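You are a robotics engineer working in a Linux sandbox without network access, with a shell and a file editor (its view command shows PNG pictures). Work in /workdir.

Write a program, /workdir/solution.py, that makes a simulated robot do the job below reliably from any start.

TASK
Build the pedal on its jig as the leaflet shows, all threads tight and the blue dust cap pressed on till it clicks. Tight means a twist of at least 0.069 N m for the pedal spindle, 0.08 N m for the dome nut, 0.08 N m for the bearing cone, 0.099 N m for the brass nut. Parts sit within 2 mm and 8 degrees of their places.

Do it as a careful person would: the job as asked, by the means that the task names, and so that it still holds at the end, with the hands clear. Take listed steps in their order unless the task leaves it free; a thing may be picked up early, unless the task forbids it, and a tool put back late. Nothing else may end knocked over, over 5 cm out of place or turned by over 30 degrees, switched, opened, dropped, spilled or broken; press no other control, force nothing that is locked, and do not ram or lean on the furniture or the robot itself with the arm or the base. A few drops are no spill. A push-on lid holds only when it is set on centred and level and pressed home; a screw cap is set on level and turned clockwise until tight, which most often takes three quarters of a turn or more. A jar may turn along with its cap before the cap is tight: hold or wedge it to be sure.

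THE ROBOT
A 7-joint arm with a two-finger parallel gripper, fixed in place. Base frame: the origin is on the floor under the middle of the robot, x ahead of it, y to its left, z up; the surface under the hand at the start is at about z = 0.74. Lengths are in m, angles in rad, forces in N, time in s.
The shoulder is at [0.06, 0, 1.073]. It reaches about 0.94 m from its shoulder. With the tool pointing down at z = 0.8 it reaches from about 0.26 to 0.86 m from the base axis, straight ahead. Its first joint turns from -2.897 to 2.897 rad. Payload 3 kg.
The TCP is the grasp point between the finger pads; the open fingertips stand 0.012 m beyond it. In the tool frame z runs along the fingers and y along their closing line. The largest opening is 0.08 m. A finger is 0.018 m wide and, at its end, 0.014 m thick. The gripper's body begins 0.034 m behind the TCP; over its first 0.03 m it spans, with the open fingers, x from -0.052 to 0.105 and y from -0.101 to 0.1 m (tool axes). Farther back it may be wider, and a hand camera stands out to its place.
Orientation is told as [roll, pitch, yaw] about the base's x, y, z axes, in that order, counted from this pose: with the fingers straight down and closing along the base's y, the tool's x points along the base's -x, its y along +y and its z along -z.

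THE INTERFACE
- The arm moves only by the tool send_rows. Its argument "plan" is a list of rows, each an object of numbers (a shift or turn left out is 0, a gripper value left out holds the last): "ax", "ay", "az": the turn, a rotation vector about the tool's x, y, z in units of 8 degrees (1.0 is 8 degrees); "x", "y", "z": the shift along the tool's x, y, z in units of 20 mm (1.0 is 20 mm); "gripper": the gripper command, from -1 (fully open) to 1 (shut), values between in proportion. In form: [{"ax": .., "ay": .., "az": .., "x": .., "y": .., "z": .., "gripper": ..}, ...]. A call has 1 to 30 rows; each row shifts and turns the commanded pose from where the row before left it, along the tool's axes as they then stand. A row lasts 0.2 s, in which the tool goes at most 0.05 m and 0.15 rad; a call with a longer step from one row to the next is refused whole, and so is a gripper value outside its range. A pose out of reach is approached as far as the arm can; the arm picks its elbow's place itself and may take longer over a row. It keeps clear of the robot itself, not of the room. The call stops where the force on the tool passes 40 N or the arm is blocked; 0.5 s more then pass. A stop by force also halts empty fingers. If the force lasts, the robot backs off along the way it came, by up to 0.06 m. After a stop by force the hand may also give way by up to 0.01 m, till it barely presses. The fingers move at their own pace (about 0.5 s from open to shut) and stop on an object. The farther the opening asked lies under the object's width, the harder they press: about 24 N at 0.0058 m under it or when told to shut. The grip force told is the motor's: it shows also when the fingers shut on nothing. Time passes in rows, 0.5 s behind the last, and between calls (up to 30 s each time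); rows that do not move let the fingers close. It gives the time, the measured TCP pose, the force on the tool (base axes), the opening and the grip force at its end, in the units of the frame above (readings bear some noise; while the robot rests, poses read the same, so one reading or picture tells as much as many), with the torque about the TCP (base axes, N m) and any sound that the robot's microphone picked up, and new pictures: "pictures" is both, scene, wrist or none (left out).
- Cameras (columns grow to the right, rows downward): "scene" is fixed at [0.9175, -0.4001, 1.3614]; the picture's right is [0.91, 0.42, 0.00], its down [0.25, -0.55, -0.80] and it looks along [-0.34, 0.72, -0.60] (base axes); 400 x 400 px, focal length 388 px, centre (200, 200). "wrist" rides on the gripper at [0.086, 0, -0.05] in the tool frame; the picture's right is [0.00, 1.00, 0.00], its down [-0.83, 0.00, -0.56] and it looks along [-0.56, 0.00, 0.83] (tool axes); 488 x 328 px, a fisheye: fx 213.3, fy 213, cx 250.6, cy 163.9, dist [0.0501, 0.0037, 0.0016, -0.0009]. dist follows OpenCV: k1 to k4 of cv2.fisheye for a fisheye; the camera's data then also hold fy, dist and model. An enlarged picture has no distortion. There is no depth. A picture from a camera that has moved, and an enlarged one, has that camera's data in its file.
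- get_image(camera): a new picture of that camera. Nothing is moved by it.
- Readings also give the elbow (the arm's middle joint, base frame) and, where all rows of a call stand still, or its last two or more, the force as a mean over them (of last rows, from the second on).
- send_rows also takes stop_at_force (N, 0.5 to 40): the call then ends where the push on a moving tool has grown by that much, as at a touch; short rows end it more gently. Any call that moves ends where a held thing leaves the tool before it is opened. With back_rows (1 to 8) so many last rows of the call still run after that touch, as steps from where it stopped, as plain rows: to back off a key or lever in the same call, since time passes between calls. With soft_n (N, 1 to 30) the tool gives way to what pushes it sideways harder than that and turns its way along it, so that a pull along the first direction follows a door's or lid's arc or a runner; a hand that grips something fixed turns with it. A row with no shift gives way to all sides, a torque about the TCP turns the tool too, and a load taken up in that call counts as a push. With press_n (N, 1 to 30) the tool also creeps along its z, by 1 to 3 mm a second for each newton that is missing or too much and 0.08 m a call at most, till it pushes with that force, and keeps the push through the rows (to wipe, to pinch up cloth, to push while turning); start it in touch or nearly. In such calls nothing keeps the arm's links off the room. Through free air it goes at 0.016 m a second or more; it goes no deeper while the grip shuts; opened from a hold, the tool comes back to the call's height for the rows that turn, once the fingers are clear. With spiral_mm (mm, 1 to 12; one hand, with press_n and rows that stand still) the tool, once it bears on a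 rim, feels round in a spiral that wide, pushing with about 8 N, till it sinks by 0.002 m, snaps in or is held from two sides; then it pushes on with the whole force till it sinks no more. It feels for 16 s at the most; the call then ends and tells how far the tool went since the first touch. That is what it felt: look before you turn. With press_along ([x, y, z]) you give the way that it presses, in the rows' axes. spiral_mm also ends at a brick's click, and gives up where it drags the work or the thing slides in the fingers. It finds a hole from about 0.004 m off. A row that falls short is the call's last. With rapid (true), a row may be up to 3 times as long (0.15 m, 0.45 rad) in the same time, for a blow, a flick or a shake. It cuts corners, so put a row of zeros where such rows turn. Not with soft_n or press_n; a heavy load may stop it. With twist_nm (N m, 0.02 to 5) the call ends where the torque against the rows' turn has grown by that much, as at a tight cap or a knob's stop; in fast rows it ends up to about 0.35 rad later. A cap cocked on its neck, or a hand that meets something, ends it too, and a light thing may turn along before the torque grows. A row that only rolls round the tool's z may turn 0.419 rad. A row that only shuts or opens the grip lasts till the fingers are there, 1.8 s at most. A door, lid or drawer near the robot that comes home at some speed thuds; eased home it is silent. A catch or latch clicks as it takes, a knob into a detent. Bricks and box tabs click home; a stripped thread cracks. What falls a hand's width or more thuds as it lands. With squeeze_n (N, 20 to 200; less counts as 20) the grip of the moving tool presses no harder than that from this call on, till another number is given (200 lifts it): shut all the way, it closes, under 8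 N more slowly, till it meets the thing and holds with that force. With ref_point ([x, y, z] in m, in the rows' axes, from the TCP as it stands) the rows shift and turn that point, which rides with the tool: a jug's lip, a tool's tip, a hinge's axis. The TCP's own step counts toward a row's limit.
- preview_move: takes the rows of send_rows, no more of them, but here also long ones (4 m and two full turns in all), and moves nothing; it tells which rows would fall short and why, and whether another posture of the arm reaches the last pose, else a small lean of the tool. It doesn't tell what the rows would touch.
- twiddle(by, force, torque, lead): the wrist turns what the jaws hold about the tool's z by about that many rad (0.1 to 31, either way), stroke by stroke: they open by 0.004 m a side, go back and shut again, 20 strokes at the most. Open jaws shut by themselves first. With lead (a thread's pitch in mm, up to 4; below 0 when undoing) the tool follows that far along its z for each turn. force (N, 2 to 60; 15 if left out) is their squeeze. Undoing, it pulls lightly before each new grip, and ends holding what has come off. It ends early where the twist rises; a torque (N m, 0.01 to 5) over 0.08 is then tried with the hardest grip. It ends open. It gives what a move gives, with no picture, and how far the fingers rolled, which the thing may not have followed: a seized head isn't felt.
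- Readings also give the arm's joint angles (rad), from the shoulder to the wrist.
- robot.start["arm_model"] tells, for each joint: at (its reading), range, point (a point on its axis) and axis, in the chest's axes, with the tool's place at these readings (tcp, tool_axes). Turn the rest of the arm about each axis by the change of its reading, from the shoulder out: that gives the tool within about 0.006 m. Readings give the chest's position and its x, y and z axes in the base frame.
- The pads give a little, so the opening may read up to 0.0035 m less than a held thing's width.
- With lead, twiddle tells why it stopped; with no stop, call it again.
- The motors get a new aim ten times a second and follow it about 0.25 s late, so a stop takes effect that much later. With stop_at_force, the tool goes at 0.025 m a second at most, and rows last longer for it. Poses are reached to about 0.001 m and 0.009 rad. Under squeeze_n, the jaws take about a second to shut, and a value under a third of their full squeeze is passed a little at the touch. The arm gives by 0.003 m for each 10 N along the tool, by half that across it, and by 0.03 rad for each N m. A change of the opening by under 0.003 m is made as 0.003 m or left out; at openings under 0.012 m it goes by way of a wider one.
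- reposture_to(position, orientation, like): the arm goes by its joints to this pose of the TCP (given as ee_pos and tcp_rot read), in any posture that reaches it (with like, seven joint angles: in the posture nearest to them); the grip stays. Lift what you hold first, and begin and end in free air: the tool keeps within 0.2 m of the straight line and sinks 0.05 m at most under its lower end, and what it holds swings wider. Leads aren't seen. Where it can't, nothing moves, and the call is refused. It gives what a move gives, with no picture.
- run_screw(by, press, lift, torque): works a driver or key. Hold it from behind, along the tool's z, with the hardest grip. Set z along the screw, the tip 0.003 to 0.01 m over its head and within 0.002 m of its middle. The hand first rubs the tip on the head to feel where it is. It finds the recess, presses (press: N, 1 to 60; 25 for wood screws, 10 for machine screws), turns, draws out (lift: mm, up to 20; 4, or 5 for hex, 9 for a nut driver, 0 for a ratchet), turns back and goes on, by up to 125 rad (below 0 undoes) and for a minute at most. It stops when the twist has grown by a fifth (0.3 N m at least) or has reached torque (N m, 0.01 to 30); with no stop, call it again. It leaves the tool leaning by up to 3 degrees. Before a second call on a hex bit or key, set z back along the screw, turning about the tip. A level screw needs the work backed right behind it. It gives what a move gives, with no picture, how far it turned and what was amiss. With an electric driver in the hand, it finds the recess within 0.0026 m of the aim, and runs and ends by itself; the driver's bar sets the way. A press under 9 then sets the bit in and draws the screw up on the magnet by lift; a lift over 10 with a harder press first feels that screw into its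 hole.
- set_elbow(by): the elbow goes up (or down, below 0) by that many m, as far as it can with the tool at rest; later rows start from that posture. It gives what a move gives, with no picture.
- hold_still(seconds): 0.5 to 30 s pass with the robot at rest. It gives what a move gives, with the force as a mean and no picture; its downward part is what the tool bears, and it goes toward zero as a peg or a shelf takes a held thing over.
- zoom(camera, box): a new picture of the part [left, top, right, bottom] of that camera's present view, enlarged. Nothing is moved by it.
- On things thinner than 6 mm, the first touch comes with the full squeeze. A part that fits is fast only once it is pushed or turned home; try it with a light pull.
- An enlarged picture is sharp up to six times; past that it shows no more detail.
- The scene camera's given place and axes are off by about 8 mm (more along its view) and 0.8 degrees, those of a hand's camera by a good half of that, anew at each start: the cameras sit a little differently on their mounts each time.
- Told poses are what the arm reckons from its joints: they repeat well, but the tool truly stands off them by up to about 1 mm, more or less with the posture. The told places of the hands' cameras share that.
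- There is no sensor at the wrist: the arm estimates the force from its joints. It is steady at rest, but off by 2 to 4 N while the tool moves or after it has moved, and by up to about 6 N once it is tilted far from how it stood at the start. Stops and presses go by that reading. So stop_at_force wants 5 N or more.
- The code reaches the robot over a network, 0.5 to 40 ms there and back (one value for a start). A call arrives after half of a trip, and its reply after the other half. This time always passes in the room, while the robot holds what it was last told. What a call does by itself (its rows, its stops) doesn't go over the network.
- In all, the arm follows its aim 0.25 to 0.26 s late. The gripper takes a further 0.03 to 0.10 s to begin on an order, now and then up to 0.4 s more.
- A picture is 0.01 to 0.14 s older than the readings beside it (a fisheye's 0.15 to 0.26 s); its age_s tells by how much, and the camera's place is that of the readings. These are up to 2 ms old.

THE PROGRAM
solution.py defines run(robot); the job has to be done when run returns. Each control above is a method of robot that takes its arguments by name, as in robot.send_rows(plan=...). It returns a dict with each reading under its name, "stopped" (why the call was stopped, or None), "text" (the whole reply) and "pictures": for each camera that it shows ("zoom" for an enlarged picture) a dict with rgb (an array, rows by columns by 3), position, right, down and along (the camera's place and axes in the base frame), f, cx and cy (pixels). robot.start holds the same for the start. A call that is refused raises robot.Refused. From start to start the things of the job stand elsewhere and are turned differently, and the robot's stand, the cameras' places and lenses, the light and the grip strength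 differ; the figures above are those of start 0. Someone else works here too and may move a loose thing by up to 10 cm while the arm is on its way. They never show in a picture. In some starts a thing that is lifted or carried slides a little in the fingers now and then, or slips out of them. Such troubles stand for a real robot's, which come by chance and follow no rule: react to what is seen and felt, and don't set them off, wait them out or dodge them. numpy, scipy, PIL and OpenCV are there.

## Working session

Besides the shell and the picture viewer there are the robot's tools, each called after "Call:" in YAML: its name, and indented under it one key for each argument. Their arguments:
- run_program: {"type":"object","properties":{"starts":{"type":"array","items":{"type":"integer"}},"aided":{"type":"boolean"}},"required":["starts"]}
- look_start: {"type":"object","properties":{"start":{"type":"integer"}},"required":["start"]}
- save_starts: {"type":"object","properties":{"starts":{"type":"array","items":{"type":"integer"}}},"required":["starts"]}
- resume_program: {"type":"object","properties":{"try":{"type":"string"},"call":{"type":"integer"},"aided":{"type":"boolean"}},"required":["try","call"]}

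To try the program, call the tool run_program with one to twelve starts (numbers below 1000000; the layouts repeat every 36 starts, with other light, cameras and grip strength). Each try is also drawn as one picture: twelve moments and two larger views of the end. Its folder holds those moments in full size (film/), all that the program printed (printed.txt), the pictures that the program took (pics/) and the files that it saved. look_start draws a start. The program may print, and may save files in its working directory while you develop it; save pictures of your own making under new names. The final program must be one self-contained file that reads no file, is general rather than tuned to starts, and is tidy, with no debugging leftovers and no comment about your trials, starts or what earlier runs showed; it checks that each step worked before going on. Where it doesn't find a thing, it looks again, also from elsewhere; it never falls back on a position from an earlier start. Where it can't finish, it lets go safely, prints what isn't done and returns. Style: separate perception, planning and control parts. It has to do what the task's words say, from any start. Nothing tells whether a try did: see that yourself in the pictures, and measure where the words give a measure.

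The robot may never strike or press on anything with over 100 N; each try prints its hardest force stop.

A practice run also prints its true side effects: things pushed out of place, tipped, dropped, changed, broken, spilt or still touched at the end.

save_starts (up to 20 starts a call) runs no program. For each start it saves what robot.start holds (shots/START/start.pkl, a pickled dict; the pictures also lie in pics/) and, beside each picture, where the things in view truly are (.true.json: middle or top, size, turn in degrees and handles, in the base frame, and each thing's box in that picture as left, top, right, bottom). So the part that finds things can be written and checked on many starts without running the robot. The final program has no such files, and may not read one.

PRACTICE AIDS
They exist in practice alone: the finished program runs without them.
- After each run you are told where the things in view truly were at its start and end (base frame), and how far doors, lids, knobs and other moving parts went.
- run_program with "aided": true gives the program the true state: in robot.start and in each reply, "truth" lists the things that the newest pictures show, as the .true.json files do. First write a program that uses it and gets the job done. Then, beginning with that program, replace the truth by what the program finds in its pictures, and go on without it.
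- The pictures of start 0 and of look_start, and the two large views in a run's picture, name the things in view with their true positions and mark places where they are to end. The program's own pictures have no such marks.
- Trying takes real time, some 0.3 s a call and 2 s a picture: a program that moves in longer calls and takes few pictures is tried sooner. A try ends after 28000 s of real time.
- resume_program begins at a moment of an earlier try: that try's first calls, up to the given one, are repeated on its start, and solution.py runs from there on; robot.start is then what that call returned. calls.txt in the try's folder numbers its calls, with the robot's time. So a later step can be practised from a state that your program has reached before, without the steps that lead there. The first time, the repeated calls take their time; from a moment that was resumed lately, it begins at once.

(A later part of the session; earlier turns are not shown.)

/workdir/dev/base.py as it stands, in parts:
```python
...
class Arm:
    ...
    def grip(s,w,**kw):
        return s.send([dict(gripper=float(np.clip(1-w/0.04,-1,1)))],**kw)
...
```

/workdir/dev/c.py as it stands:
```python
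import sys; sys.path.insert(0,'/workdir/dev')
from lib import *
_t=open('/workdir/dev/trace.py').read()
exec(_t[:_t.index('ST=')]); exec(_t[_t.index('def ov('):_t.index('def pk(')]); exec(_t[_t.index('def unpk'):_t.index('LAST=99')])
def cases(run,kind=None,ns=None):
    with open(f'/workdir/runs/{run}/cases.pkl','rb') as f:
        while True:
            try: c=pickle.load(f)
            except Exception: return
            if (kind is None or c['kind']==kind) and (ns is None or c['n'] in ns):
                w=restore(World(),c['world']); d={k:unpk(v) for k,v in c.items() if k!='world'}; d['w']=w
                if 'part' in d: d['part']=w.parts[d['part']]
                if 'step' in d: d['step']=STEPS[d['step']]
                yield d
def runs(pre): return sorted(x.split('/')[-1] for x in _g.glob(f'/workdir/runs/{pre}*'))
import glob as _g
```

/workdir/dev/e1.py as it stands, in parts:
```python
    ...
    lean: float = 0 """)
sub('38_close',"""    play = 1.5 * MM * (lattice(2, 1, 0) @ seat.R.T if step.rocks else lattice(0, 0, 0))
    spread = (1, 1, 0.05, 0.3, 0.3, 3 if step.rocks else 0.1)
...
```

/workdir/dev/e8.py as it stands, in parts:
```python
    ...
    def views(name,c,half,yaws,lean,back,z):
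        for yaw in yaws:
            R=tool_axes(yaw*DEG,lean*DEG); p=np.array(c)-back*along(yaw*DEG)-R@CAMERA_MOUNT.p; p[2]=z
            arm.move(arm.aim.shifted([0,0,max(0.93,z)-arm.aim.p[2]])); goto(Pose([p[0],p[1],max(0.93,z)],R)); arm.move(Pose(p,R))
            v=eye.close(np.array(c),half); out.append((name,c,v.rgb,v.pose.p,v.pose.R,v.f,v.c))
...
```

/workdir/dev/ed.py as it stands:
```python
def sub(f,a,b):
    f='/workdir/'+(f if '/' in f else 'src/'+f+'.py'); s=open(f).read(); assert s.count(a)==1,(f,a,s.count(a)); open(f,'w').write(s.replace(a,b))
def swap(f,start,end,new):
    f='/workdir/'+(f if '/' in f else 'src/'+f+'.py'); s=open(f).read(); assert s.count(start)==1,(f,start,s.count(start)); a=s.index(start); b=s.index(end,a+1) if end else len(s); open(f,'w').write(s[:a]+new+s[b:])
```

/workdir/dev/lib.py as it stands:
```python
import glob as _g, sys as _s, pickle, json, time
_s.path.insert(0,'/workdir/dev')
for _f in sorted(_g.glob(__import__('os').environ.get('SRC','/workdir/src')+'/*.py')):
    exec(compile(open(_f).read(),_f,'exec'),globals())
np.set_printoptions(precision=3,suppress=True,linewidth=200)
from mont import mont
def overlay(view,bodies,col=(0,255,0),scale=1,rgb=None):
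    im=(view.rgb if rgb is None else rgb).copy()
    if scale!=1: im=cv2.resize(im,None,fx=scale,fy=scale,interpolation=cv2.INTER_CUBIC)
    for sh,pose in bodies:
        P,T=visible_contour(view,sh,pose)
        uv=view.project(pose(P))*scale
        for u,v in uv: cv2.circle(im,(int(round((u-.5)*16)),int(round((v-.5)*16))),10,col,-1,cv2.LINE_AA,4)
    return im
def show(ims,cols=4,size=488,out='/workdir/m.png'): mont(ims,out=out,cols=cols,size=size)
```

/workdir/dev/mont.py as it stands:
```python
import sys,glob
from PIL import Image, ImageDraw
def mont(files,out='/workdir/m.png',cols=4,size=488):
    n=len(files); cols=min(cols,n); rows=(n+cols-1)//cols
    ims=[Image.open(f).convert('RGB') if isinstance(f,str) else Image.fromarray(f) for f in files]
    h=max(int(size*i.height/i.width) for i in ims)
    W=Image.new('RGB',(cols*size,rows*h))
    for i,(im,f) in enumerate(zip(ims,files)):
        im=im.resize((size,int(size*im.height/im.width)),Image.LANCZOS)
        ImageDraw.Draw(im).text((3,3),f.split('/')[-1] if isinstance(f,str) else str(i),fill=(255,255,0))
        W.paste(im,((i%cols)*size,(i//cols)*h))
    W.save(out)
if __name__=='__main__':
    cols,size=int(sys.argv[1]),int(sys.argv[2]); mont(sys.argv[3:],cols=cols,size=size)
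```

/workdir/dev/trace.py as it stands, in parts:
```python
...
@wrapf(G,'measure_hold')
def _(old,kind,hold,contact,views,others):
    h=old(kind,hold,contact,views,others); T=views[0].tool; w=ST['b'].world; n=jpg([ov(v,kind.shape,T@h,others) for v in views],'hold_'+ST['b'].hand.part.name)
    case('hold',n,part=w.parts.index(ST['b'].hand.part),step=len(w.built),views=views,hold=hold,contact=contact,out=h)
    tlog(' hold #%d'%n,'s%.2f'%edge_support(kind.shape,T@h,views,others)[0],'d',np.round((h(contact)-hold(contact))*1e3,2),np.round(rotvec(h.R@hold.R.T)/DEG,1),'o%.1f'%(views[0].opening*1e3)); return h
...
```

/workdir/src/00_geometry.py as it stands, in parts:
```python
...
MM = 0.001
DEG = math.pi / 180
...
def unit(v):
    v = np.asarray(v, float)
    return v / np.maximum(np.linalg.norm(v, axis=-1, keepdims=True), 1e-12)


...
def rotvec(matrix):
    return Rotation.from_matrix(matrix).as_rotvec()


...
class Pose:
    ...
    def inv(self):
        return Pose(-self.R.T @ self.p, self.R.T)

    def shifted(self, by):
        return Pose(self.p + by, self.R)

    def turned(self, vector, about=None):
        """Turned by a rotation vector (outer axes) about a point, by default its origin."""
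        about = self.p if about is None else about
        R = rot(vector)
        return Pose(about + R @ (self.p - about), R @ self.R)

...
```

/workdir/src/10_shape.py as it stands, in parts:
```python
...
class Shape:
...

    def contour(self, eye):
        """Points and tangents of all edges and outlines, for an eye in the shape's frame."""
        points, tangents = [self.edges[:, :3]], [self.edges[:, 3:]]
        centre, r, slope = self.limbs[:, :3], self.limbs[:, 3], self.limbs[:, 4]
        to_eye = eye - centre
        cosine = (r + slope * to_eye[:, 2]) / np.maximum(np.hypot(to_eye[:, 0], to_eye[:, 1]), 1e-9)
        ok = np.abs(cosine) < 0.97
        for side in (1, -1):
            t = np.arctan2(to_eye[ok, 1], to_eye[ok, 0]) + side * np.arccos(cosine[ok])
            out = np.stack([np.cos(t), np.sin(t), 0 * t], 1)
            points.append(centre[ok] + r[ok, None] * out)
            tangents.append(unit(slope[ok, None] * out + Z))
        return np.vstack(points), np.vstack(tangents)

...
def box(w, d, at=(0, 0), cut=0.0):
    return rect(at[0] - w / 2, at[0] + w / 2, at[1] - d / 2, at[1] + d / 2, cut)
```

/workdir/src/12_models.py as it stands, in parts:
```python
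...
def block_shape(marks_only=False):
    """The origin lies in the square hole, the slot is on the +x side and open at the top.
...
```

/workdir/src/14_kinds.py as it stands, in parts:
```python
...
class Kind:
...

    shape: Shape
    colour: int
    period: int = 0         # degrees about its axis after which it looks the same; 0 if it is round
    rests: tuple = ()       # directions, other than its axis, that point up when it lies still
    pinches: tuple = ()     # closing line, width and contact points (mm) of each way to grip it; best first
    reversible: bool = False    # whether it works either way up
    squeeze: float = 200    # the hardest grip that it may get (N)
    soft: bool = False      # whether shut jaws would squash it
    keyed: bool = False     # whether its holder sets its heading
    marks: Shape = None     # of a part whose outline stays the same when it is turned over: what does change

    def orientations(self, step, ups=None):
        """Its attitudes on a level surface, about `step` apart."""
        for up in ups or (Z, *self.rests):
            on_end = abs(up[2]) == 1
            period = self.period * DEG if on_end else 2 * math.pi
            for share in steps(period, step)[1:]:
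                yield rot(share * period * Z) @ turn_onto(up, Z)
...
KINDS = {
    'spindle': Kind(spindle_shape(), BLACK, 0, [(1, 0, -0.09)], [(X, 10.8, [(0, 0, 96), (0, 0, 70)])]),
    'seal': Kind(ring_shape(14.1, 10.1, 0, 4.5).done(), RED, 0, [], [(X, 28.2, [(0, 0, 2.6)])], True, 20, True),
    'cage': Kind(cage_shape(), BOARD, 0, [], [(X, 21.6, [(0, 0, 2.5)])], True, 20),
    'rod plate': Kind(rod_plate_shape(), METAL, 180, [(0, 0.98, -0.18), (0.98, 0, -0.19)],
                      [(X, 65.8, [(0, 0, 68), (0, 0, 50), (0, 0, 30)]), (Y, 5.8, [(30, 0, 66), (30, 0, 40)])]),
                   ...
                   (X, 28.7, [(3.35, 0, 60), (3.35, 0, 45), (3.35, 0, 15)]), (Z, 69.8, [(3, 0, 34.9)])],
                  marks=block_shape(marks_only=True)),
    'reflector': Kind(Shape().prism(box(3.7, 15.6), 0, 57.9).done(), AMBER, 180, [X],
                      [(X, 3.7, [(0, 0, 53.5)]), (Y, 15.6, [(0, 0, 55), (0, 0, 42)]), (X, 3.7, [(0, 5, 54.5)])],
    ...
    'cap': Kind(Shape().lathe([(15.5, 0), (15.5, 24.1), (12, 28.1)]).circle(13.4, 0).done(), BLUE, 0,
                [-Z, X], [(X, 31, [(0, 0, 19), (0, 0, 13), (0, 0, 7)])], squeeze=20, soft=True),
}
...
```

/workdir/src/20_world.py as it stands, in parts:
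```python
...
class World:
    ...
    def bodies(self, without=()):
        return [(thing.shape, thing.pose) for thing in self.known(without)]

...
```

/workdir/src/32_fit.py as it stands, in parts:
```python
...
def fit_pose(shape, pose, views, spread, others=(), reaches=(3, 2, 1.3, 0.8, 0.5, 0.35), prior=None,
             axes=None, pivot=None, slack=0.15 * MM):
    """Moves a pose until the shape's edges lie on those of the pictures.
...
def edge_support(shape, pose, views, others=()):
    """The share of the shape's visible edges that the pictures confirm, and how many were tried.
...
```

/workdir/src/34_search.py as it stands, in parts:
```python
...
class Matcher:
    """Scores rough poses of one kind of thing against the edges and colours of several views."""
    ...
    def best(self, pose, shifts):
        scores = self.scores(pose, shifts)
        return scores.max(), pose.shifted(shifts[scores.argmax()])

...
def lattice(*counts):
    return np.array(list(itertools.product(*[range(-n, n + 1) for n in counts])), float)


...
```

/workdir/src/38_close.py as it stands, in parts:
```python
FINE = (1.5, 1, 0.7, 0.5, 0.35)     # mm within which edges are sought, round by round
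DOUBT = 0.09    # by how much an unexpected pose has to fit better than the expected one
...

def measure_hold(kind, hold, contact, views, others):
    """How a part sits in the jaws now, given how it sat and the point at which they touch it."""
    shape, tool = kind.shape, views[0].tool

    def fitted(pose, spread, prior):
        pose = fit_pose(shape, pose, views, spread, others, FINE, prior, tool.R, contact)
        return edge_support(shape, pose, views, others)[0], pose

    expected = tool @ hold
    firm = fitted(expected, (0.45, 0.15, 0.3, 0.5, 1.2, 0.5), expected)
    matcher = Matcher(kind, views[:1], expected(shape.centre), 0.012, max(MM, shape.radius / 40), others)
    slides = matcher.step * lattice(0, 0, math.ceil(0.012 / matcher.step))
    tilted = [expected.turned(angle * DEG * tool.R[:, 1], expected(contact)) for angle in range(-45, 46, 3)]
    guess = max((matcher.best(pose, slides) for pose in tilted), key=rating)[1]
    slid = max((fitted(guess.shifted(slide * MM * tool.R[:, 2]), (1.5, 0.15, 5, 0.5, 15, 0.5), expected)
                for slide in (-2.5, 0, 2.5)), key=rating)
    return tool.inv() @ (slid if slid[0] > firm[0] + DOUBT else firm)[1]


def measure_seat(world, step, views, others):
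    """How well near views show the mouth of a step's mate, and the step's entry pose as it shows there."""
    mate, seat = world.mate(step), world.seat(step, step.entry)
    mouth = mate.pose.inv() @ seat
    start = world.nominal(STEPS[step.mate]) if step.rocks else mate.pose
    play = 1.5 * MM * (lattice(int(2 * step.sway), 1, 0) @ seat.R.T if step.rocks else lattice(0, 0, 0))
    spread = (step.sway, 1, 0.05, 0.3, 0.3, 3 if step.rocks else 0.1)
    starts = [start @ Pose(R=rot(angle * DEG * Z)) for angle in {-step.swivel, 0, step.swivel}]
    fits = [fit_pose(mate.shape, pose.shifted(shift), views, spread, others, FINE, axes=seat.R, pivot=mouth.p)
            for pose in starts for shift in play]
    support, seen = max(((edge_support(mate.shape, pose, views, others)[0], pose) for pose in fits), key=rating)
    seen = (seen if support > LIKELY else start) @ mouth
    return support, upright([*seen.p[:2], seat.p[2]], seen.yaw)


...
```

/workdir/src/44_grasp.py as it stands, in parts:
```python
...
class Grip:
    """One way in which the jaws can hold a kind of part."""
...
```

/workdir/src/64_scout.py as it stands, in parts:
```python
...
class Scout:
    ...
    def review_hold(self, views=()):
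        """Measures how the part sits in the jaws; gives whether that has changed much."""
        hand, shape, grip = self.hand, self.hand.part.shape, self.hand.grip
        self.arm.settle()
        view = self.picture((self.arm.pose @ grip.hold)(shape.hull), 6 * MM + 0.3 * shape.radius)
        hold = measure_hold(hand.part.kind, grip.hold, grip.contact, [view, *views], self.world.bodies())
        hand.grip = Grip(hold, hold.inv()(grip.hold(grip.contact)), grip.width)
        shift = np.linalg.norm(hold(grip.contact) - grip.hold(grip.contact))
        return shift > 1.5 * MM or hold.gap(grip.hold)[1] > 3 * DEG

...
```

View /workdir/m.png

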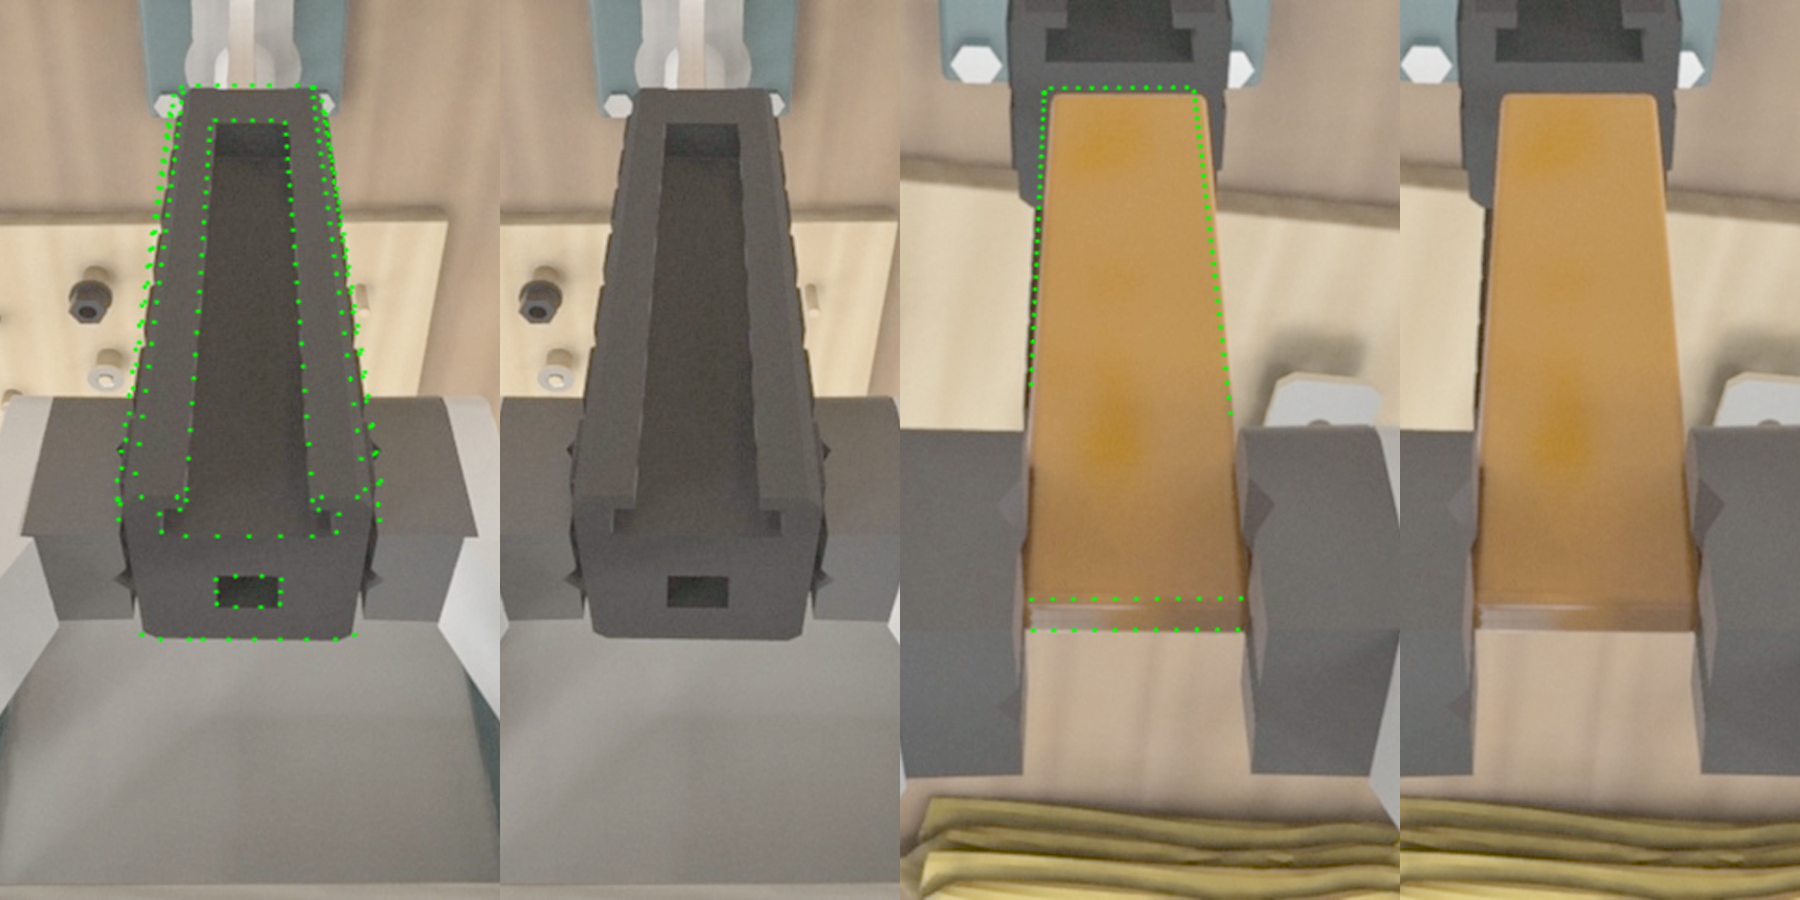

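```bash
cd /workdir/dev; cat > e2.py <<'EOF'
from ed import *
sub('10_shape','''    def contour(self, eye):''','''    def squeezed(self, axis, share):
        """How it looks when it is pressed to a share of its size along an axis."""
        shape, scale = copy.copy(self), np.eye(3) + (share - 1) * np.outer(axis, axis)
        shape.edges = np.hstack([(self.edges[:, :3] - self.centre) @ scale + self.centre, self.edges[:, 3:]])
        shape.limbs = self.limbs * [1, 1, 1, share, 1]
        normals = self.planes[..., :3] @ np.linalg.inv(scale)
        shape.planes = np.dstack([normals, self.planes[..., 3] + (normals - self.planes[..., :3]) @ self.centre])
        return shape

    def contour(self, eye):''')
swap('38_close','def measure_hold(','def measure_seat(','''def measure_hold(kind, grip, views, others):
    """How a part sits in the jaws now, given the grip that they had on it."""
    tool, contact, shape = views[0].tool, grip.contact, kind.shape
    if kind.gives:
        shape = shape.squeezed(grip.hold.R[1], min(1, views[0].opening / grip.width))
    expected, across = tool @ grip.hold, tool.R[:, 1]
    aside = unit(np.cross(across, expected(contact) - views[0].pose.p))
    away = np.cross(aside, across)

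    def fitted(pose, spread):
        pose = fit_pose(shape, pose, views, spread, others, FINE, expected, np.c_[aside, across, away], contact)
        return edge_support(shape, pose, views, others)[0], pose

    firm = fitted(expected, (0.45, 0.15, 0.1, 0.5, 0.3 if kind.soft else 1.2, 0.5))
    matcher = Matcher(kind, views[:1], expected(shape.centre), 0.02, max(MM, shape.radius / 40), others)
    slides = (matcher.step * lattice(int(0.009 / matcher.step), 0, int(0.013 / matcher.step)) + 0.006 * Z) @ tool.R.T
    tilted = [expected.turned(angle * DEG * across, expected(contact)) for angle in range(-45, 46, 3)]
    guesses = sorted((matcher.best(pose, slides) for pose in tilted), key=rating)[-2:]
    guesses += [matcher.best(expected, slides), firm]
    slid = max((fitted(guess.shifted(depth * MM * away), (4, 0.15, 3, 0.5, 15, 0.5))
                for _, guess in guesses for depth in (-2.5, 0, 2.5)), key=rating)
    return tool.inv() @ (slid if slid[0] > firm[0] + DOUBT else firm)[1]


''')
sub('64_scout',"measure_hold(hand.part.kind, grip.hold, grip.contact, [view, *views], self.world.bodies())","measure_hold(hand.part.kind, grip, [view, *views], self.world.bodies())")
sub('14_kinds',"""    soft: bool = False      # whether shut jaws would squash it
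""","""    soft: bool = False      # whether shut jaws would squash it
    gives: bool = False     # whether it gets narrower in a grip
""")
sub('14_kinds',"[(X, 28.2, [(0, 0, 2.6)])], True, 20, True),","[(X, 28.2, [(0, 0, 2.6)])], True, 20,\n                 soft=True, gives=True),")
sub('14_kinds',"marks=block_shape(marks_only=True)),","gives=True, marks=block_shape(marks_only=True)),")
sub('14_kinds',"squeeze=20, soft=True),","squeeze=20, soft=True, gives=True),")
sub('14_kinds',"box(3.7, 15.6), 0, 57.9)","box(3.8, 15.9), 0, 57.9)")
sub('dev/trace.py',"""def _(old,kind,hold,contact,views,others):
    h=old(kind,hold,contact,views,others);""","""def _(old,kind,grip,views,others):
    hold,contact=grip.hold,grip.contact; h=old(kind,grip,views,others);""")
sub('dev/trace.py',"contact=contact,out=h)","contact=contact,width=grip.width,out=h)")
EOF
python3 e2.py; cat > h4.py <<'EOF'
from c import *
import collections,lib
np.set_printoptions(precision=1,suppress=True,linewidth=200)
S=collections.defaultdict(list); old=lib.edge_support
R=runs('038')+runs('033')+['032_start77']
for run in R[int(sys.argv[1])::2]:
  last=None
  for c in cases(run,'hold'):
    first=last is None or c['n']>last+2; last=c['n']
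    if not first: continue
    T=c['views'][0].tool; hold,contact=c['hold'],c['contact']; k=c['part'].kind; o=c['views'][0].opening
    width=c.get('width') or min((p[1]*MM for p in k.pinches),key=lambda w:abs(w-.0007-o)); sc=[]
    lib.edge_support=lambda *a:sc.append(old(*a)) or sc[-1]
    t=time.time(); h=measure_hold(k,Grip(hold,contact,width),c['views'],c['w'].bodies()); t=time.time()-t
    d=np.r_[(h(contact)-hold(contact))[::2]*1e3,rotvec(h.R@hold.R.T)[1]/DEG]; gain=max(s[0] for s in sc[1:])-sc[0][0]
    if np.hypot(*d[:2])>1.5 or abs(d[2])>3: print(run,c['n'],c['part'].name,d,'firm %.2f gain %.2f o%.1f'%(sc[0][0],gain,o*1e3))
    else: S[c['part'].name].append(np.r_[d,sc[0][0]*100,gain*100,t])
for k,v in S.items(): print(k,len(v),'mean',np.mean(v,0),'sd',np.std(v,0)[:5],'maxgain %.0f'%np.max(v,0)[4])
EOF
OMP_NUM_THREADS=1 python3 h4.py 0 & OMP_NUM_THREADS=1 python3 h4.py 1 > /tmp/r.txt; wait; cat /tmp/r.txt
```

```text
038_start184 42 seal [ 1.9 -1.2  1.3] firm 0.73 gain 0.13 o27.5
038_start186 58 seal [ 2.3 -1.9 11.2] firm 0.78 gain 0.09 o27.3
038_start186 63 seal [ 2.6 -1.3 -5.2] firm 0.74 gain 0.11 o27.6
038_start194 5 block [-1.3  1.1  0.4] firm 0.66 gain 0.10 o25.1
038_start194 31 seal [  2.8  -1.9 -18.6] firm 0.73 gain 0.11 o27.5
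038_start194 84 block [-1.5  1.4 -1.6] firm 0.48 gain 0.30 o25.1
038_start194 100 block [-2.2  2.1  0.4] firm 0.58 gain 0.22 o25.1
038_start196 22 seal [  1.7  -1.5 -19.6] firm 0.76 gain 0.10 o27.5
033_start109 18 seal [ 1.5 -1.  -0.2] firm 0.73 gain 0.13 o27.3
033_start111 28 seal [ 2.6 -1.5  4.6] firm 0.67 gain 0.17 o27.4
033_start81 58 reflector [-0.1 -1.7 -0.6] firm 0.81 gain 0.13 o15.4
032_start77 27 cap [ 2.2 -2.1 -1. ] firm 0.54 gain 0.12 o29.8
032_start77 234 cone [-0.1  2.  -0.2] firm 0.40 gain 0.59 o14.0
block 40 mean [-0.   0.1 -0.4 77.9  2.5  1.1] sd [0.2 0.2 0.4 5.6 2.3] maxgain 7
dome nut 57 mean [ 0.1  0.1  0.2 87.9  0.7  0.5] sd [0.1 0.2 0.4 6.7 0.8] maxgain 4
spindle 12 mean [-0.  -0.1 -0.  72.9  0.7  0.9] sd [0.1 0.2 0.3 3.  0.7] maxgain 3
seal 12 mean [ 0.2 -0.2 -0.1 80.   5.7  0.8] sd [0.2 0.3 0.3 1.9 2.6] maxgain 9
cage 20 mean [ 0.1  0.   0.2 85.4  0.9  0.7] sd [0.1 0.2 0.3 1.  0.8] maxgain 2
rod plate 14 mean [-0.2 -0.2  0.1 80.9  1.9  1.1] sd [0.1 0.1 0.2 3.1 1.5] maxgain 4
barrel 12 mean [ 0.1  0.1  0.2 89.1  0.1  0.7] sd [0.1 0.2 0.2 3.4 1.3] maxgain 3
reflector 29 mean [-0.1 -0.1 -0.4 90.8  1.3  0.6] sd [0.2 0.2 0.7 2.6 1.9] maxgain 6
cup plate 20 mean [-0.2 -0.1 -0.1 81.6  1.1  1.3] sd [0.1 0.2 0.2 1.9 1.3] maxgain 4
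cone 7 mean [-0.2 -0.2 -0.1 99.2  0.2  0.8] sd [0.2 0.3 0.1 0.3 0.3] maxgain 1
washer 8 mean [-0.  -0.   0.2 93.7  0.3  0.7] sd [0.2 0.3 0.1 1.4 0.4] maxgain 1
brass nut 8 mean [-0.1 -0.1 -0.3 99.1  0.1  0.6] sd [0.1 0.2 0.1 0.2 0.2] maxgain 1
cap 14 mean [ 0.  -0.2 -0.3 75.4  3.2  0.6] sd [0.4 0.3 0.3 7.8 4.6] maxgain 14
038_start185 19 cap [ 2.3 -2.1 -0.3] firm 0.53 gain 0.12 o29.9
038_start185 42 cage [ 0.8 -1.7 -0. ] firm 0.64 gain 0.21 o20.9
038_start185 64 block [ 5.2  0.2 -0.5] firm 0.59 gain 0.21 o25.2
038_start187 28 block [-1.5  0.7 -0.1] firm 0.68 gain 0.09 o25.1
038_start187 51 block [-1.1  1.  -0. ] firm 0.68 gain 0.11 o25.1
038_start187 57 block [-1.6  1.4  0.1] firm 0.61 gain 0.17 o25.1
038_start187 69 block [-1.4  1.  -0.1] firm 0.65 gain 0.14 o25.1
038_start187 92 block [-1.3  1.  -0.2] firm 0.66 gain 0.11 o25.1
038_start187 106 seal [ 1.5 -0.8  0.2] firm 0.76 gain 0.10 o27.6
038_start195 24 seal [  2.7  -1.8 -20.1] firm 0.72 gain 0.12 o27.4
033_start110 30 seal [  3.   -2.3 -18.5] firm 0.70 gain 0.18 o27.3
033_start112 44 seal [ 1.6 -0.9 -0.7] firm 0.70 gain 0.19 o27.6
033_start120 23 seal [  2.2  -2.3 -21.3] firm 0.75 gain 0.11 o27.4
reflector 28 mean [-0.2 -0.3 -0.6 90.   1.1  0.6] sd [0.2 0.3 0.5 4.4 2.2] maxgain 7
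dome nut 83 mean [ 0.1  0.   0.2 87.8  0.5  0.4] sd [0.1 0.2 0.4 5.1 0.6] maxgain 2
spindle 12 mean [ 0.  -0.  -0.1 73.5  0.3  1. ] sd [0.1 0.1 0.1 1.8 0.9] maxgain 2
seal 7 mean [ 0.3 -0.2 -0.1 81.1  5.1  0.9] sd [0.2 0.2 0.2 2.2 0.5] maxgain 6
cage 18 mean [ 0.1  0.  -0.  85.5  1.1  0.8] sd [0.1 0.2 0.2 1.5 1. ] maxgain 3
rod plate 17 mean [-0.1 -0.   0.2 81.7  1.7  1.1] sd [0.3 0.4 0.6 4.5 1.9] maxgain 6
barrel 12 mean [ 0.1 -0.  -0.  89.4  0.1  0.7] sd [0.1 0.2 0.2 3.  1.3] maxgain 3
block 38 mean [ 0.   0.1 -0.5 76.5  3.4  1.1] sd [0.2 0.2 0.3 5.7 2.6] maxgain 9
cap 12 mean [-0.  -0.1 -0.1 80.8  3.2  0.7] sd [0.2 0.2 0.1 9.2 3.5] maxgain 8
cup plate 14 mean [-0.2 -0.2 -0.1 81.9  0.6  1.3] sd [0.1 0.2 0.2 1.9 0.7] maxgain 2
cone 7 mean [-0.2 -0.1 -0.  99.1  0.2  0.9] sd [0.1 0.2 0.1 0.4 0.2] maxgain 1
washer 7 mean [ 0.  -0.   0.1 94.4  0.2  0.7] sd [0.1 0.2 0.1 1.9 0.2] maxgain 1
brass nut 7 mean [ 0.   0.  -0.2 99.1  0.2  0.7] sd [0.2 0.3 0.1 0.2 0.2] maxgain 1
```

```bash
cd /workdir/dev; cat > e3.py <<'EOF'
from ed import *
sub('38_close',"""    tool, contact, shape = views[0].tool, grip.contact, kind.shape
    if kind.gives:
        shape = shape.squeezed(grip.hold.R[1], min(1, views[0].opening / grip.width))
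""","""    tool, contact, shape = views[0].tool, grip.contact, kind.shape.squeezed(grip.hold.R[1], 1 - kind.give)
""")
sub('14_kinds',"    gives: bool = False     # whether it gets narrower in a grip\n","    give: float = 0         # the share of its width that it loses in a grip\n")
sub('14_kinds',"soft=True, gives=True),\n    'cage'","soft=True, give=0.01),\n    'cage'")
sub('14_kinds',"gives=True, marks","give=0.028, marks")
sub('14_kinds',"squeeze=20, soft=True, gives=True),","squeeze=20, soft=True),")
EOF
python3 e3.py; cat > h5.py <<'EOF'
from c import *
import lib
np.set_printoptions(precision=1,suppress=True,linewidth=200)
old=lib.edge_support
def run1(run,n,show=False):
  for c in cases(run,'hold',{n}):
    T=c['views'][0].tool; hold,contact=c['hold'],c['contact']; out=[]; k=c['part'].kind
    def es(shape,pose,views,others=()):
        r=old(shape,pose,views,others); h=T.inv()@pose; out.append((r[0],'%.2f %s %.1f'%(r[0],np.round((h(contact)-hold(contact))[::2]*1e3,1),rotvec(h.R@hold.R.T)[1]/DEG))); return r
    lib.edge_support=es
    h=measure_hold(k,Grip(hold,contact,0),c['views'],c['w'].bodies())
    lib.edge_support=old
    print(run[9:],n,k.give,' | '.join(o[1] for o in (out if show else [out[0],max(out[1:])])))
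    return c
c=run1('038_start194',58,True)
T=c['views'][0].tool; sh=c['part'].shape.squeezed(Y,.972); e=T@c['hold']; res=[]
for x in (-6,-3,0,3,6):
  for z in (6,9,12,15,18):
    p=fit_pose(sh,e.shifted(T.R@[x*MM,0,z*MM]),c['views'],(4,.15,4,.5,15,.5),[],FINE,None,T.R,c['contact']); h=T.inv()@p
    res.append((round(old(sh,p,c['views'],c['w'].bodies())[0],2),str(np.round((h(c['contact'])-c['hold'](c['contact']))[::2]*1e3,1)),round(rotvec(h.R@c['hold'].R.T)[1]/DEG,1)))
print(sorted(res)[-3:])
for run,n in (('038_start184',42),('033_start110',30),('038_start195',24),('033_start112',44)):
  for g in (0,.007,.014): KINDS['seal'].give=g; run1(run,n)
EOF
OMP_NUM_THREADS=1 python3 h5.py
```

```text
194 58 0.028 0.62 [0.1 0.1] 0.2 | 0.59 [ 2.8 11.5] -6.7 | 0.57 [ 2.2 12. ] -8.5 | 0.57 [ 2.1 12.1] -8.5 | 0.57 [3.3 9. ] -5.7 | 0.56 [3.3 9.3] -7.8 | 0.53 [3.3 7. ] -9.0 | 0.66 [0.1 4.8] 0.2 | 0.65 [0.  4.6] 0.4 | 0.59 [0.4 3.2] -0.4 | 0.60 [-1.5  3.1] 3.2 | 0.62 [-0.2  0.3] 0.5 | 0.62 [-0.2  0.3] 0.5
[(np.float64(0.8), '[ 0.4 15. ]', np.float64(-0.3)), (np.float64(0.8), '[ 0.4 15. ]', np.float64(-0.3)), (np.float64(0.8), '[ 0.4 15. ]', np.float64(-0.3))]
184 42 0 0.80 [ 0.2 -0.2] 0.1 | 0.88 [ 0.4 -0.4] -16.1
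184 42 0.007 0.80 [ 0.3 -0.2] 0.1 | 0.88 [ 0.7 -0.5] -16.3
184 42 0.014 0.77 [ 0.4 -0.3] -0.1 | 0.88 [ 1.  -0.7] -17.0
110 30 0 0.82 [ 0.2 -0.3] -0.2 | 0.91 [ 0.8 -0.8] -12.2
110 30 0.007 0.84 [ 0.2 -0.2] -0.2 | 0.92 [ 1.1 -1. ] -12.4
110 30 0.014 0.82 [0.1 0.1] 0.7 | 0.92 [ 1.3 -1.1] -12.9
195 24 0 0.84 [ 0.3 -0.1] 0.1 | 0.89 [ 0.6 -0.4] -14.0
195 24 0.007 0.83 [ 0.4 -0.2] 0.0 | 0.89 [ 0.9 -0.6] -14.1
195 24 0.014 0.81 [ 0.4 -0.2] -0.1 | 0.88 [ 1.1 -0.7] -14.2
112 44 0 0.85 [ 0.3 -0.2] -0.3 | 0.90 [ 0.7 -0.5] -1.3
112 44 0.007 0.84 [ 0.4 -0.3] -0.5 | 0.90 [ 0.9 -0.6] -1.4
112 44 0.014 0.81 [ 0.4 -0.3] -0.6 | 0.90 [ 1.3 -0.8] -1.1
```

```bash
cd /workdir/dev; cat > e4.py <<'EOF'
from ed import *
sub('14_kinds',"True, 20,\n                 soft=True, give=0.01),","True, 20, True),")
swap('38_close',"    guesses = sorted((matcher.best(pose, slides)","def measure_seat(","""    match = max((matcher.best(pose, slides) for pose in tilted), key=rating)[1]
    guesses = [match.shifted(depth * MM * away) for depth in (-2.5, 0, 2.5)]
    guesses += [expected.shifted(slide * MM * tool.R[:, 2]) for slide in range(-3, 22, 3)]
    slid = max((fitted(guess, (4, 0.15, 3, 0.5, 15, 0.5)) for guess in guesses), key=rating)
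    return tool.inv() @ (slid if slid[0] > firm[0] + DOUBT * (2 if kind.soft else 1) else firm)[1]


""")
EOF
python3 e4.py; OMP_NUM_THREADS=1 python3 h4.py 0 | grep -v mean & OMP_NUM_THREADS=1 python3 h4.py 1 > /tmp/r.txt; wait; cat /tmp/r.txt
```

```text
038_start194 58 block [ 0.4 14.9 -0.3] firm 0.62 gain 0.18 o24.3
038_start194 84 block [-1.6  1.5 -0.5] firm 0.55 gain 0.25 o25.1
033_start81 37 barrel [ 0.2  2.2 -0.4] firm 0.79 gain 0.14 o16.1
033_start81 58 reflector [-0.1 -1.7 -0.6] firm 0.81 gain 0.13 o15.4
032_start77 234 cone [-0.1  2.  -0.2] firm 0.40 gain 0.59 o14.0
038_start185 64 block [ 7.  -1.  -1.8] firm 0.53 gain 0.28 o25.2
038_start187 57 block [-1.2  1.1 -0.1] firm 0.68 gain 0.13 o25.1
038_start190 58 block [ 0.   1.9 -0.4] firm 0.76 gain 0.09 o24.2
033_start120 4 block [-1.3  1.7  0. ] firm 0.68 gain 0.12 o24.3
reflector 28 mean [-0.2 -0.3 -0.6 90.   1.6  0.5] sd [0.2 0.3 0.5 4.4 2.5] maxgain 9
dome nut 83 mean [ 0.1  0.   0.2 87.8  0.5  0.4] sd [0.1 0.2 0.4 5.1 0.5] maxgain 2
spindle 12 mean [ 0.  -0.  -0.1 73.5  0.3  0.9] sd [0.1 0.1 0.1 1.8 0.9] maxgain 3
seal 12 mean [ 0.1 -0.2  0.  83.3  3.4  0.7] sd [0.2 0.2 0.2 2.7 2.1] maxgain 9
cage 19 mean [ 0.1  0.  -0.1 84.4  1.   0.7] sd [0.1 0.2 0.4 5.  1. ] maxgain 3
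rod plate 17 mean [-0.1 -0.   0.2 81.7  1.6  1. ] sd [0.3 0.4 0.6 4.5 1.9] maxgain 6
barrel 12 mean [ 0.1 -0.  -0.  89.4  0.1  0.6] sd [0.1 0.2 0.2 3.  1.3] maxgain 3
block 40 mean [-0.   0.1 -0.5 77.3  2.6  0.8] sd [0.2 0.2 0.3 5.8 2.8] maxgain 10
cap 13 mean [-0.1 -0.1 -0.1 90.8  0.2  0.6] sd [0.1 0.2 0.1 5.3 1.8] maxgain 4
cup plate 14 mean [-0.2 -0.2 -0.1 81.9  0.6  1.2] sd [0.1 0.2 0.2 1.9 0.7] maxgain 2
cone 7 mean [-0.2 -0.1 -0.  99.1  0.2  0.8] sd [0.1 0.2 0.1 0.4 0.2] maxgain 1
washer 7 mean [ 0.  -0.   0.1 94.4  0.7  0.7] sd [0.1 0.2 0.1 1.9 1.2] maxgain 4
brass nut 7 mean [ 0.   0.  -0.2 99.1  0.2  0.6] sd [0.2 0.3 0.1 0.2 0.2] maxgain 1
```

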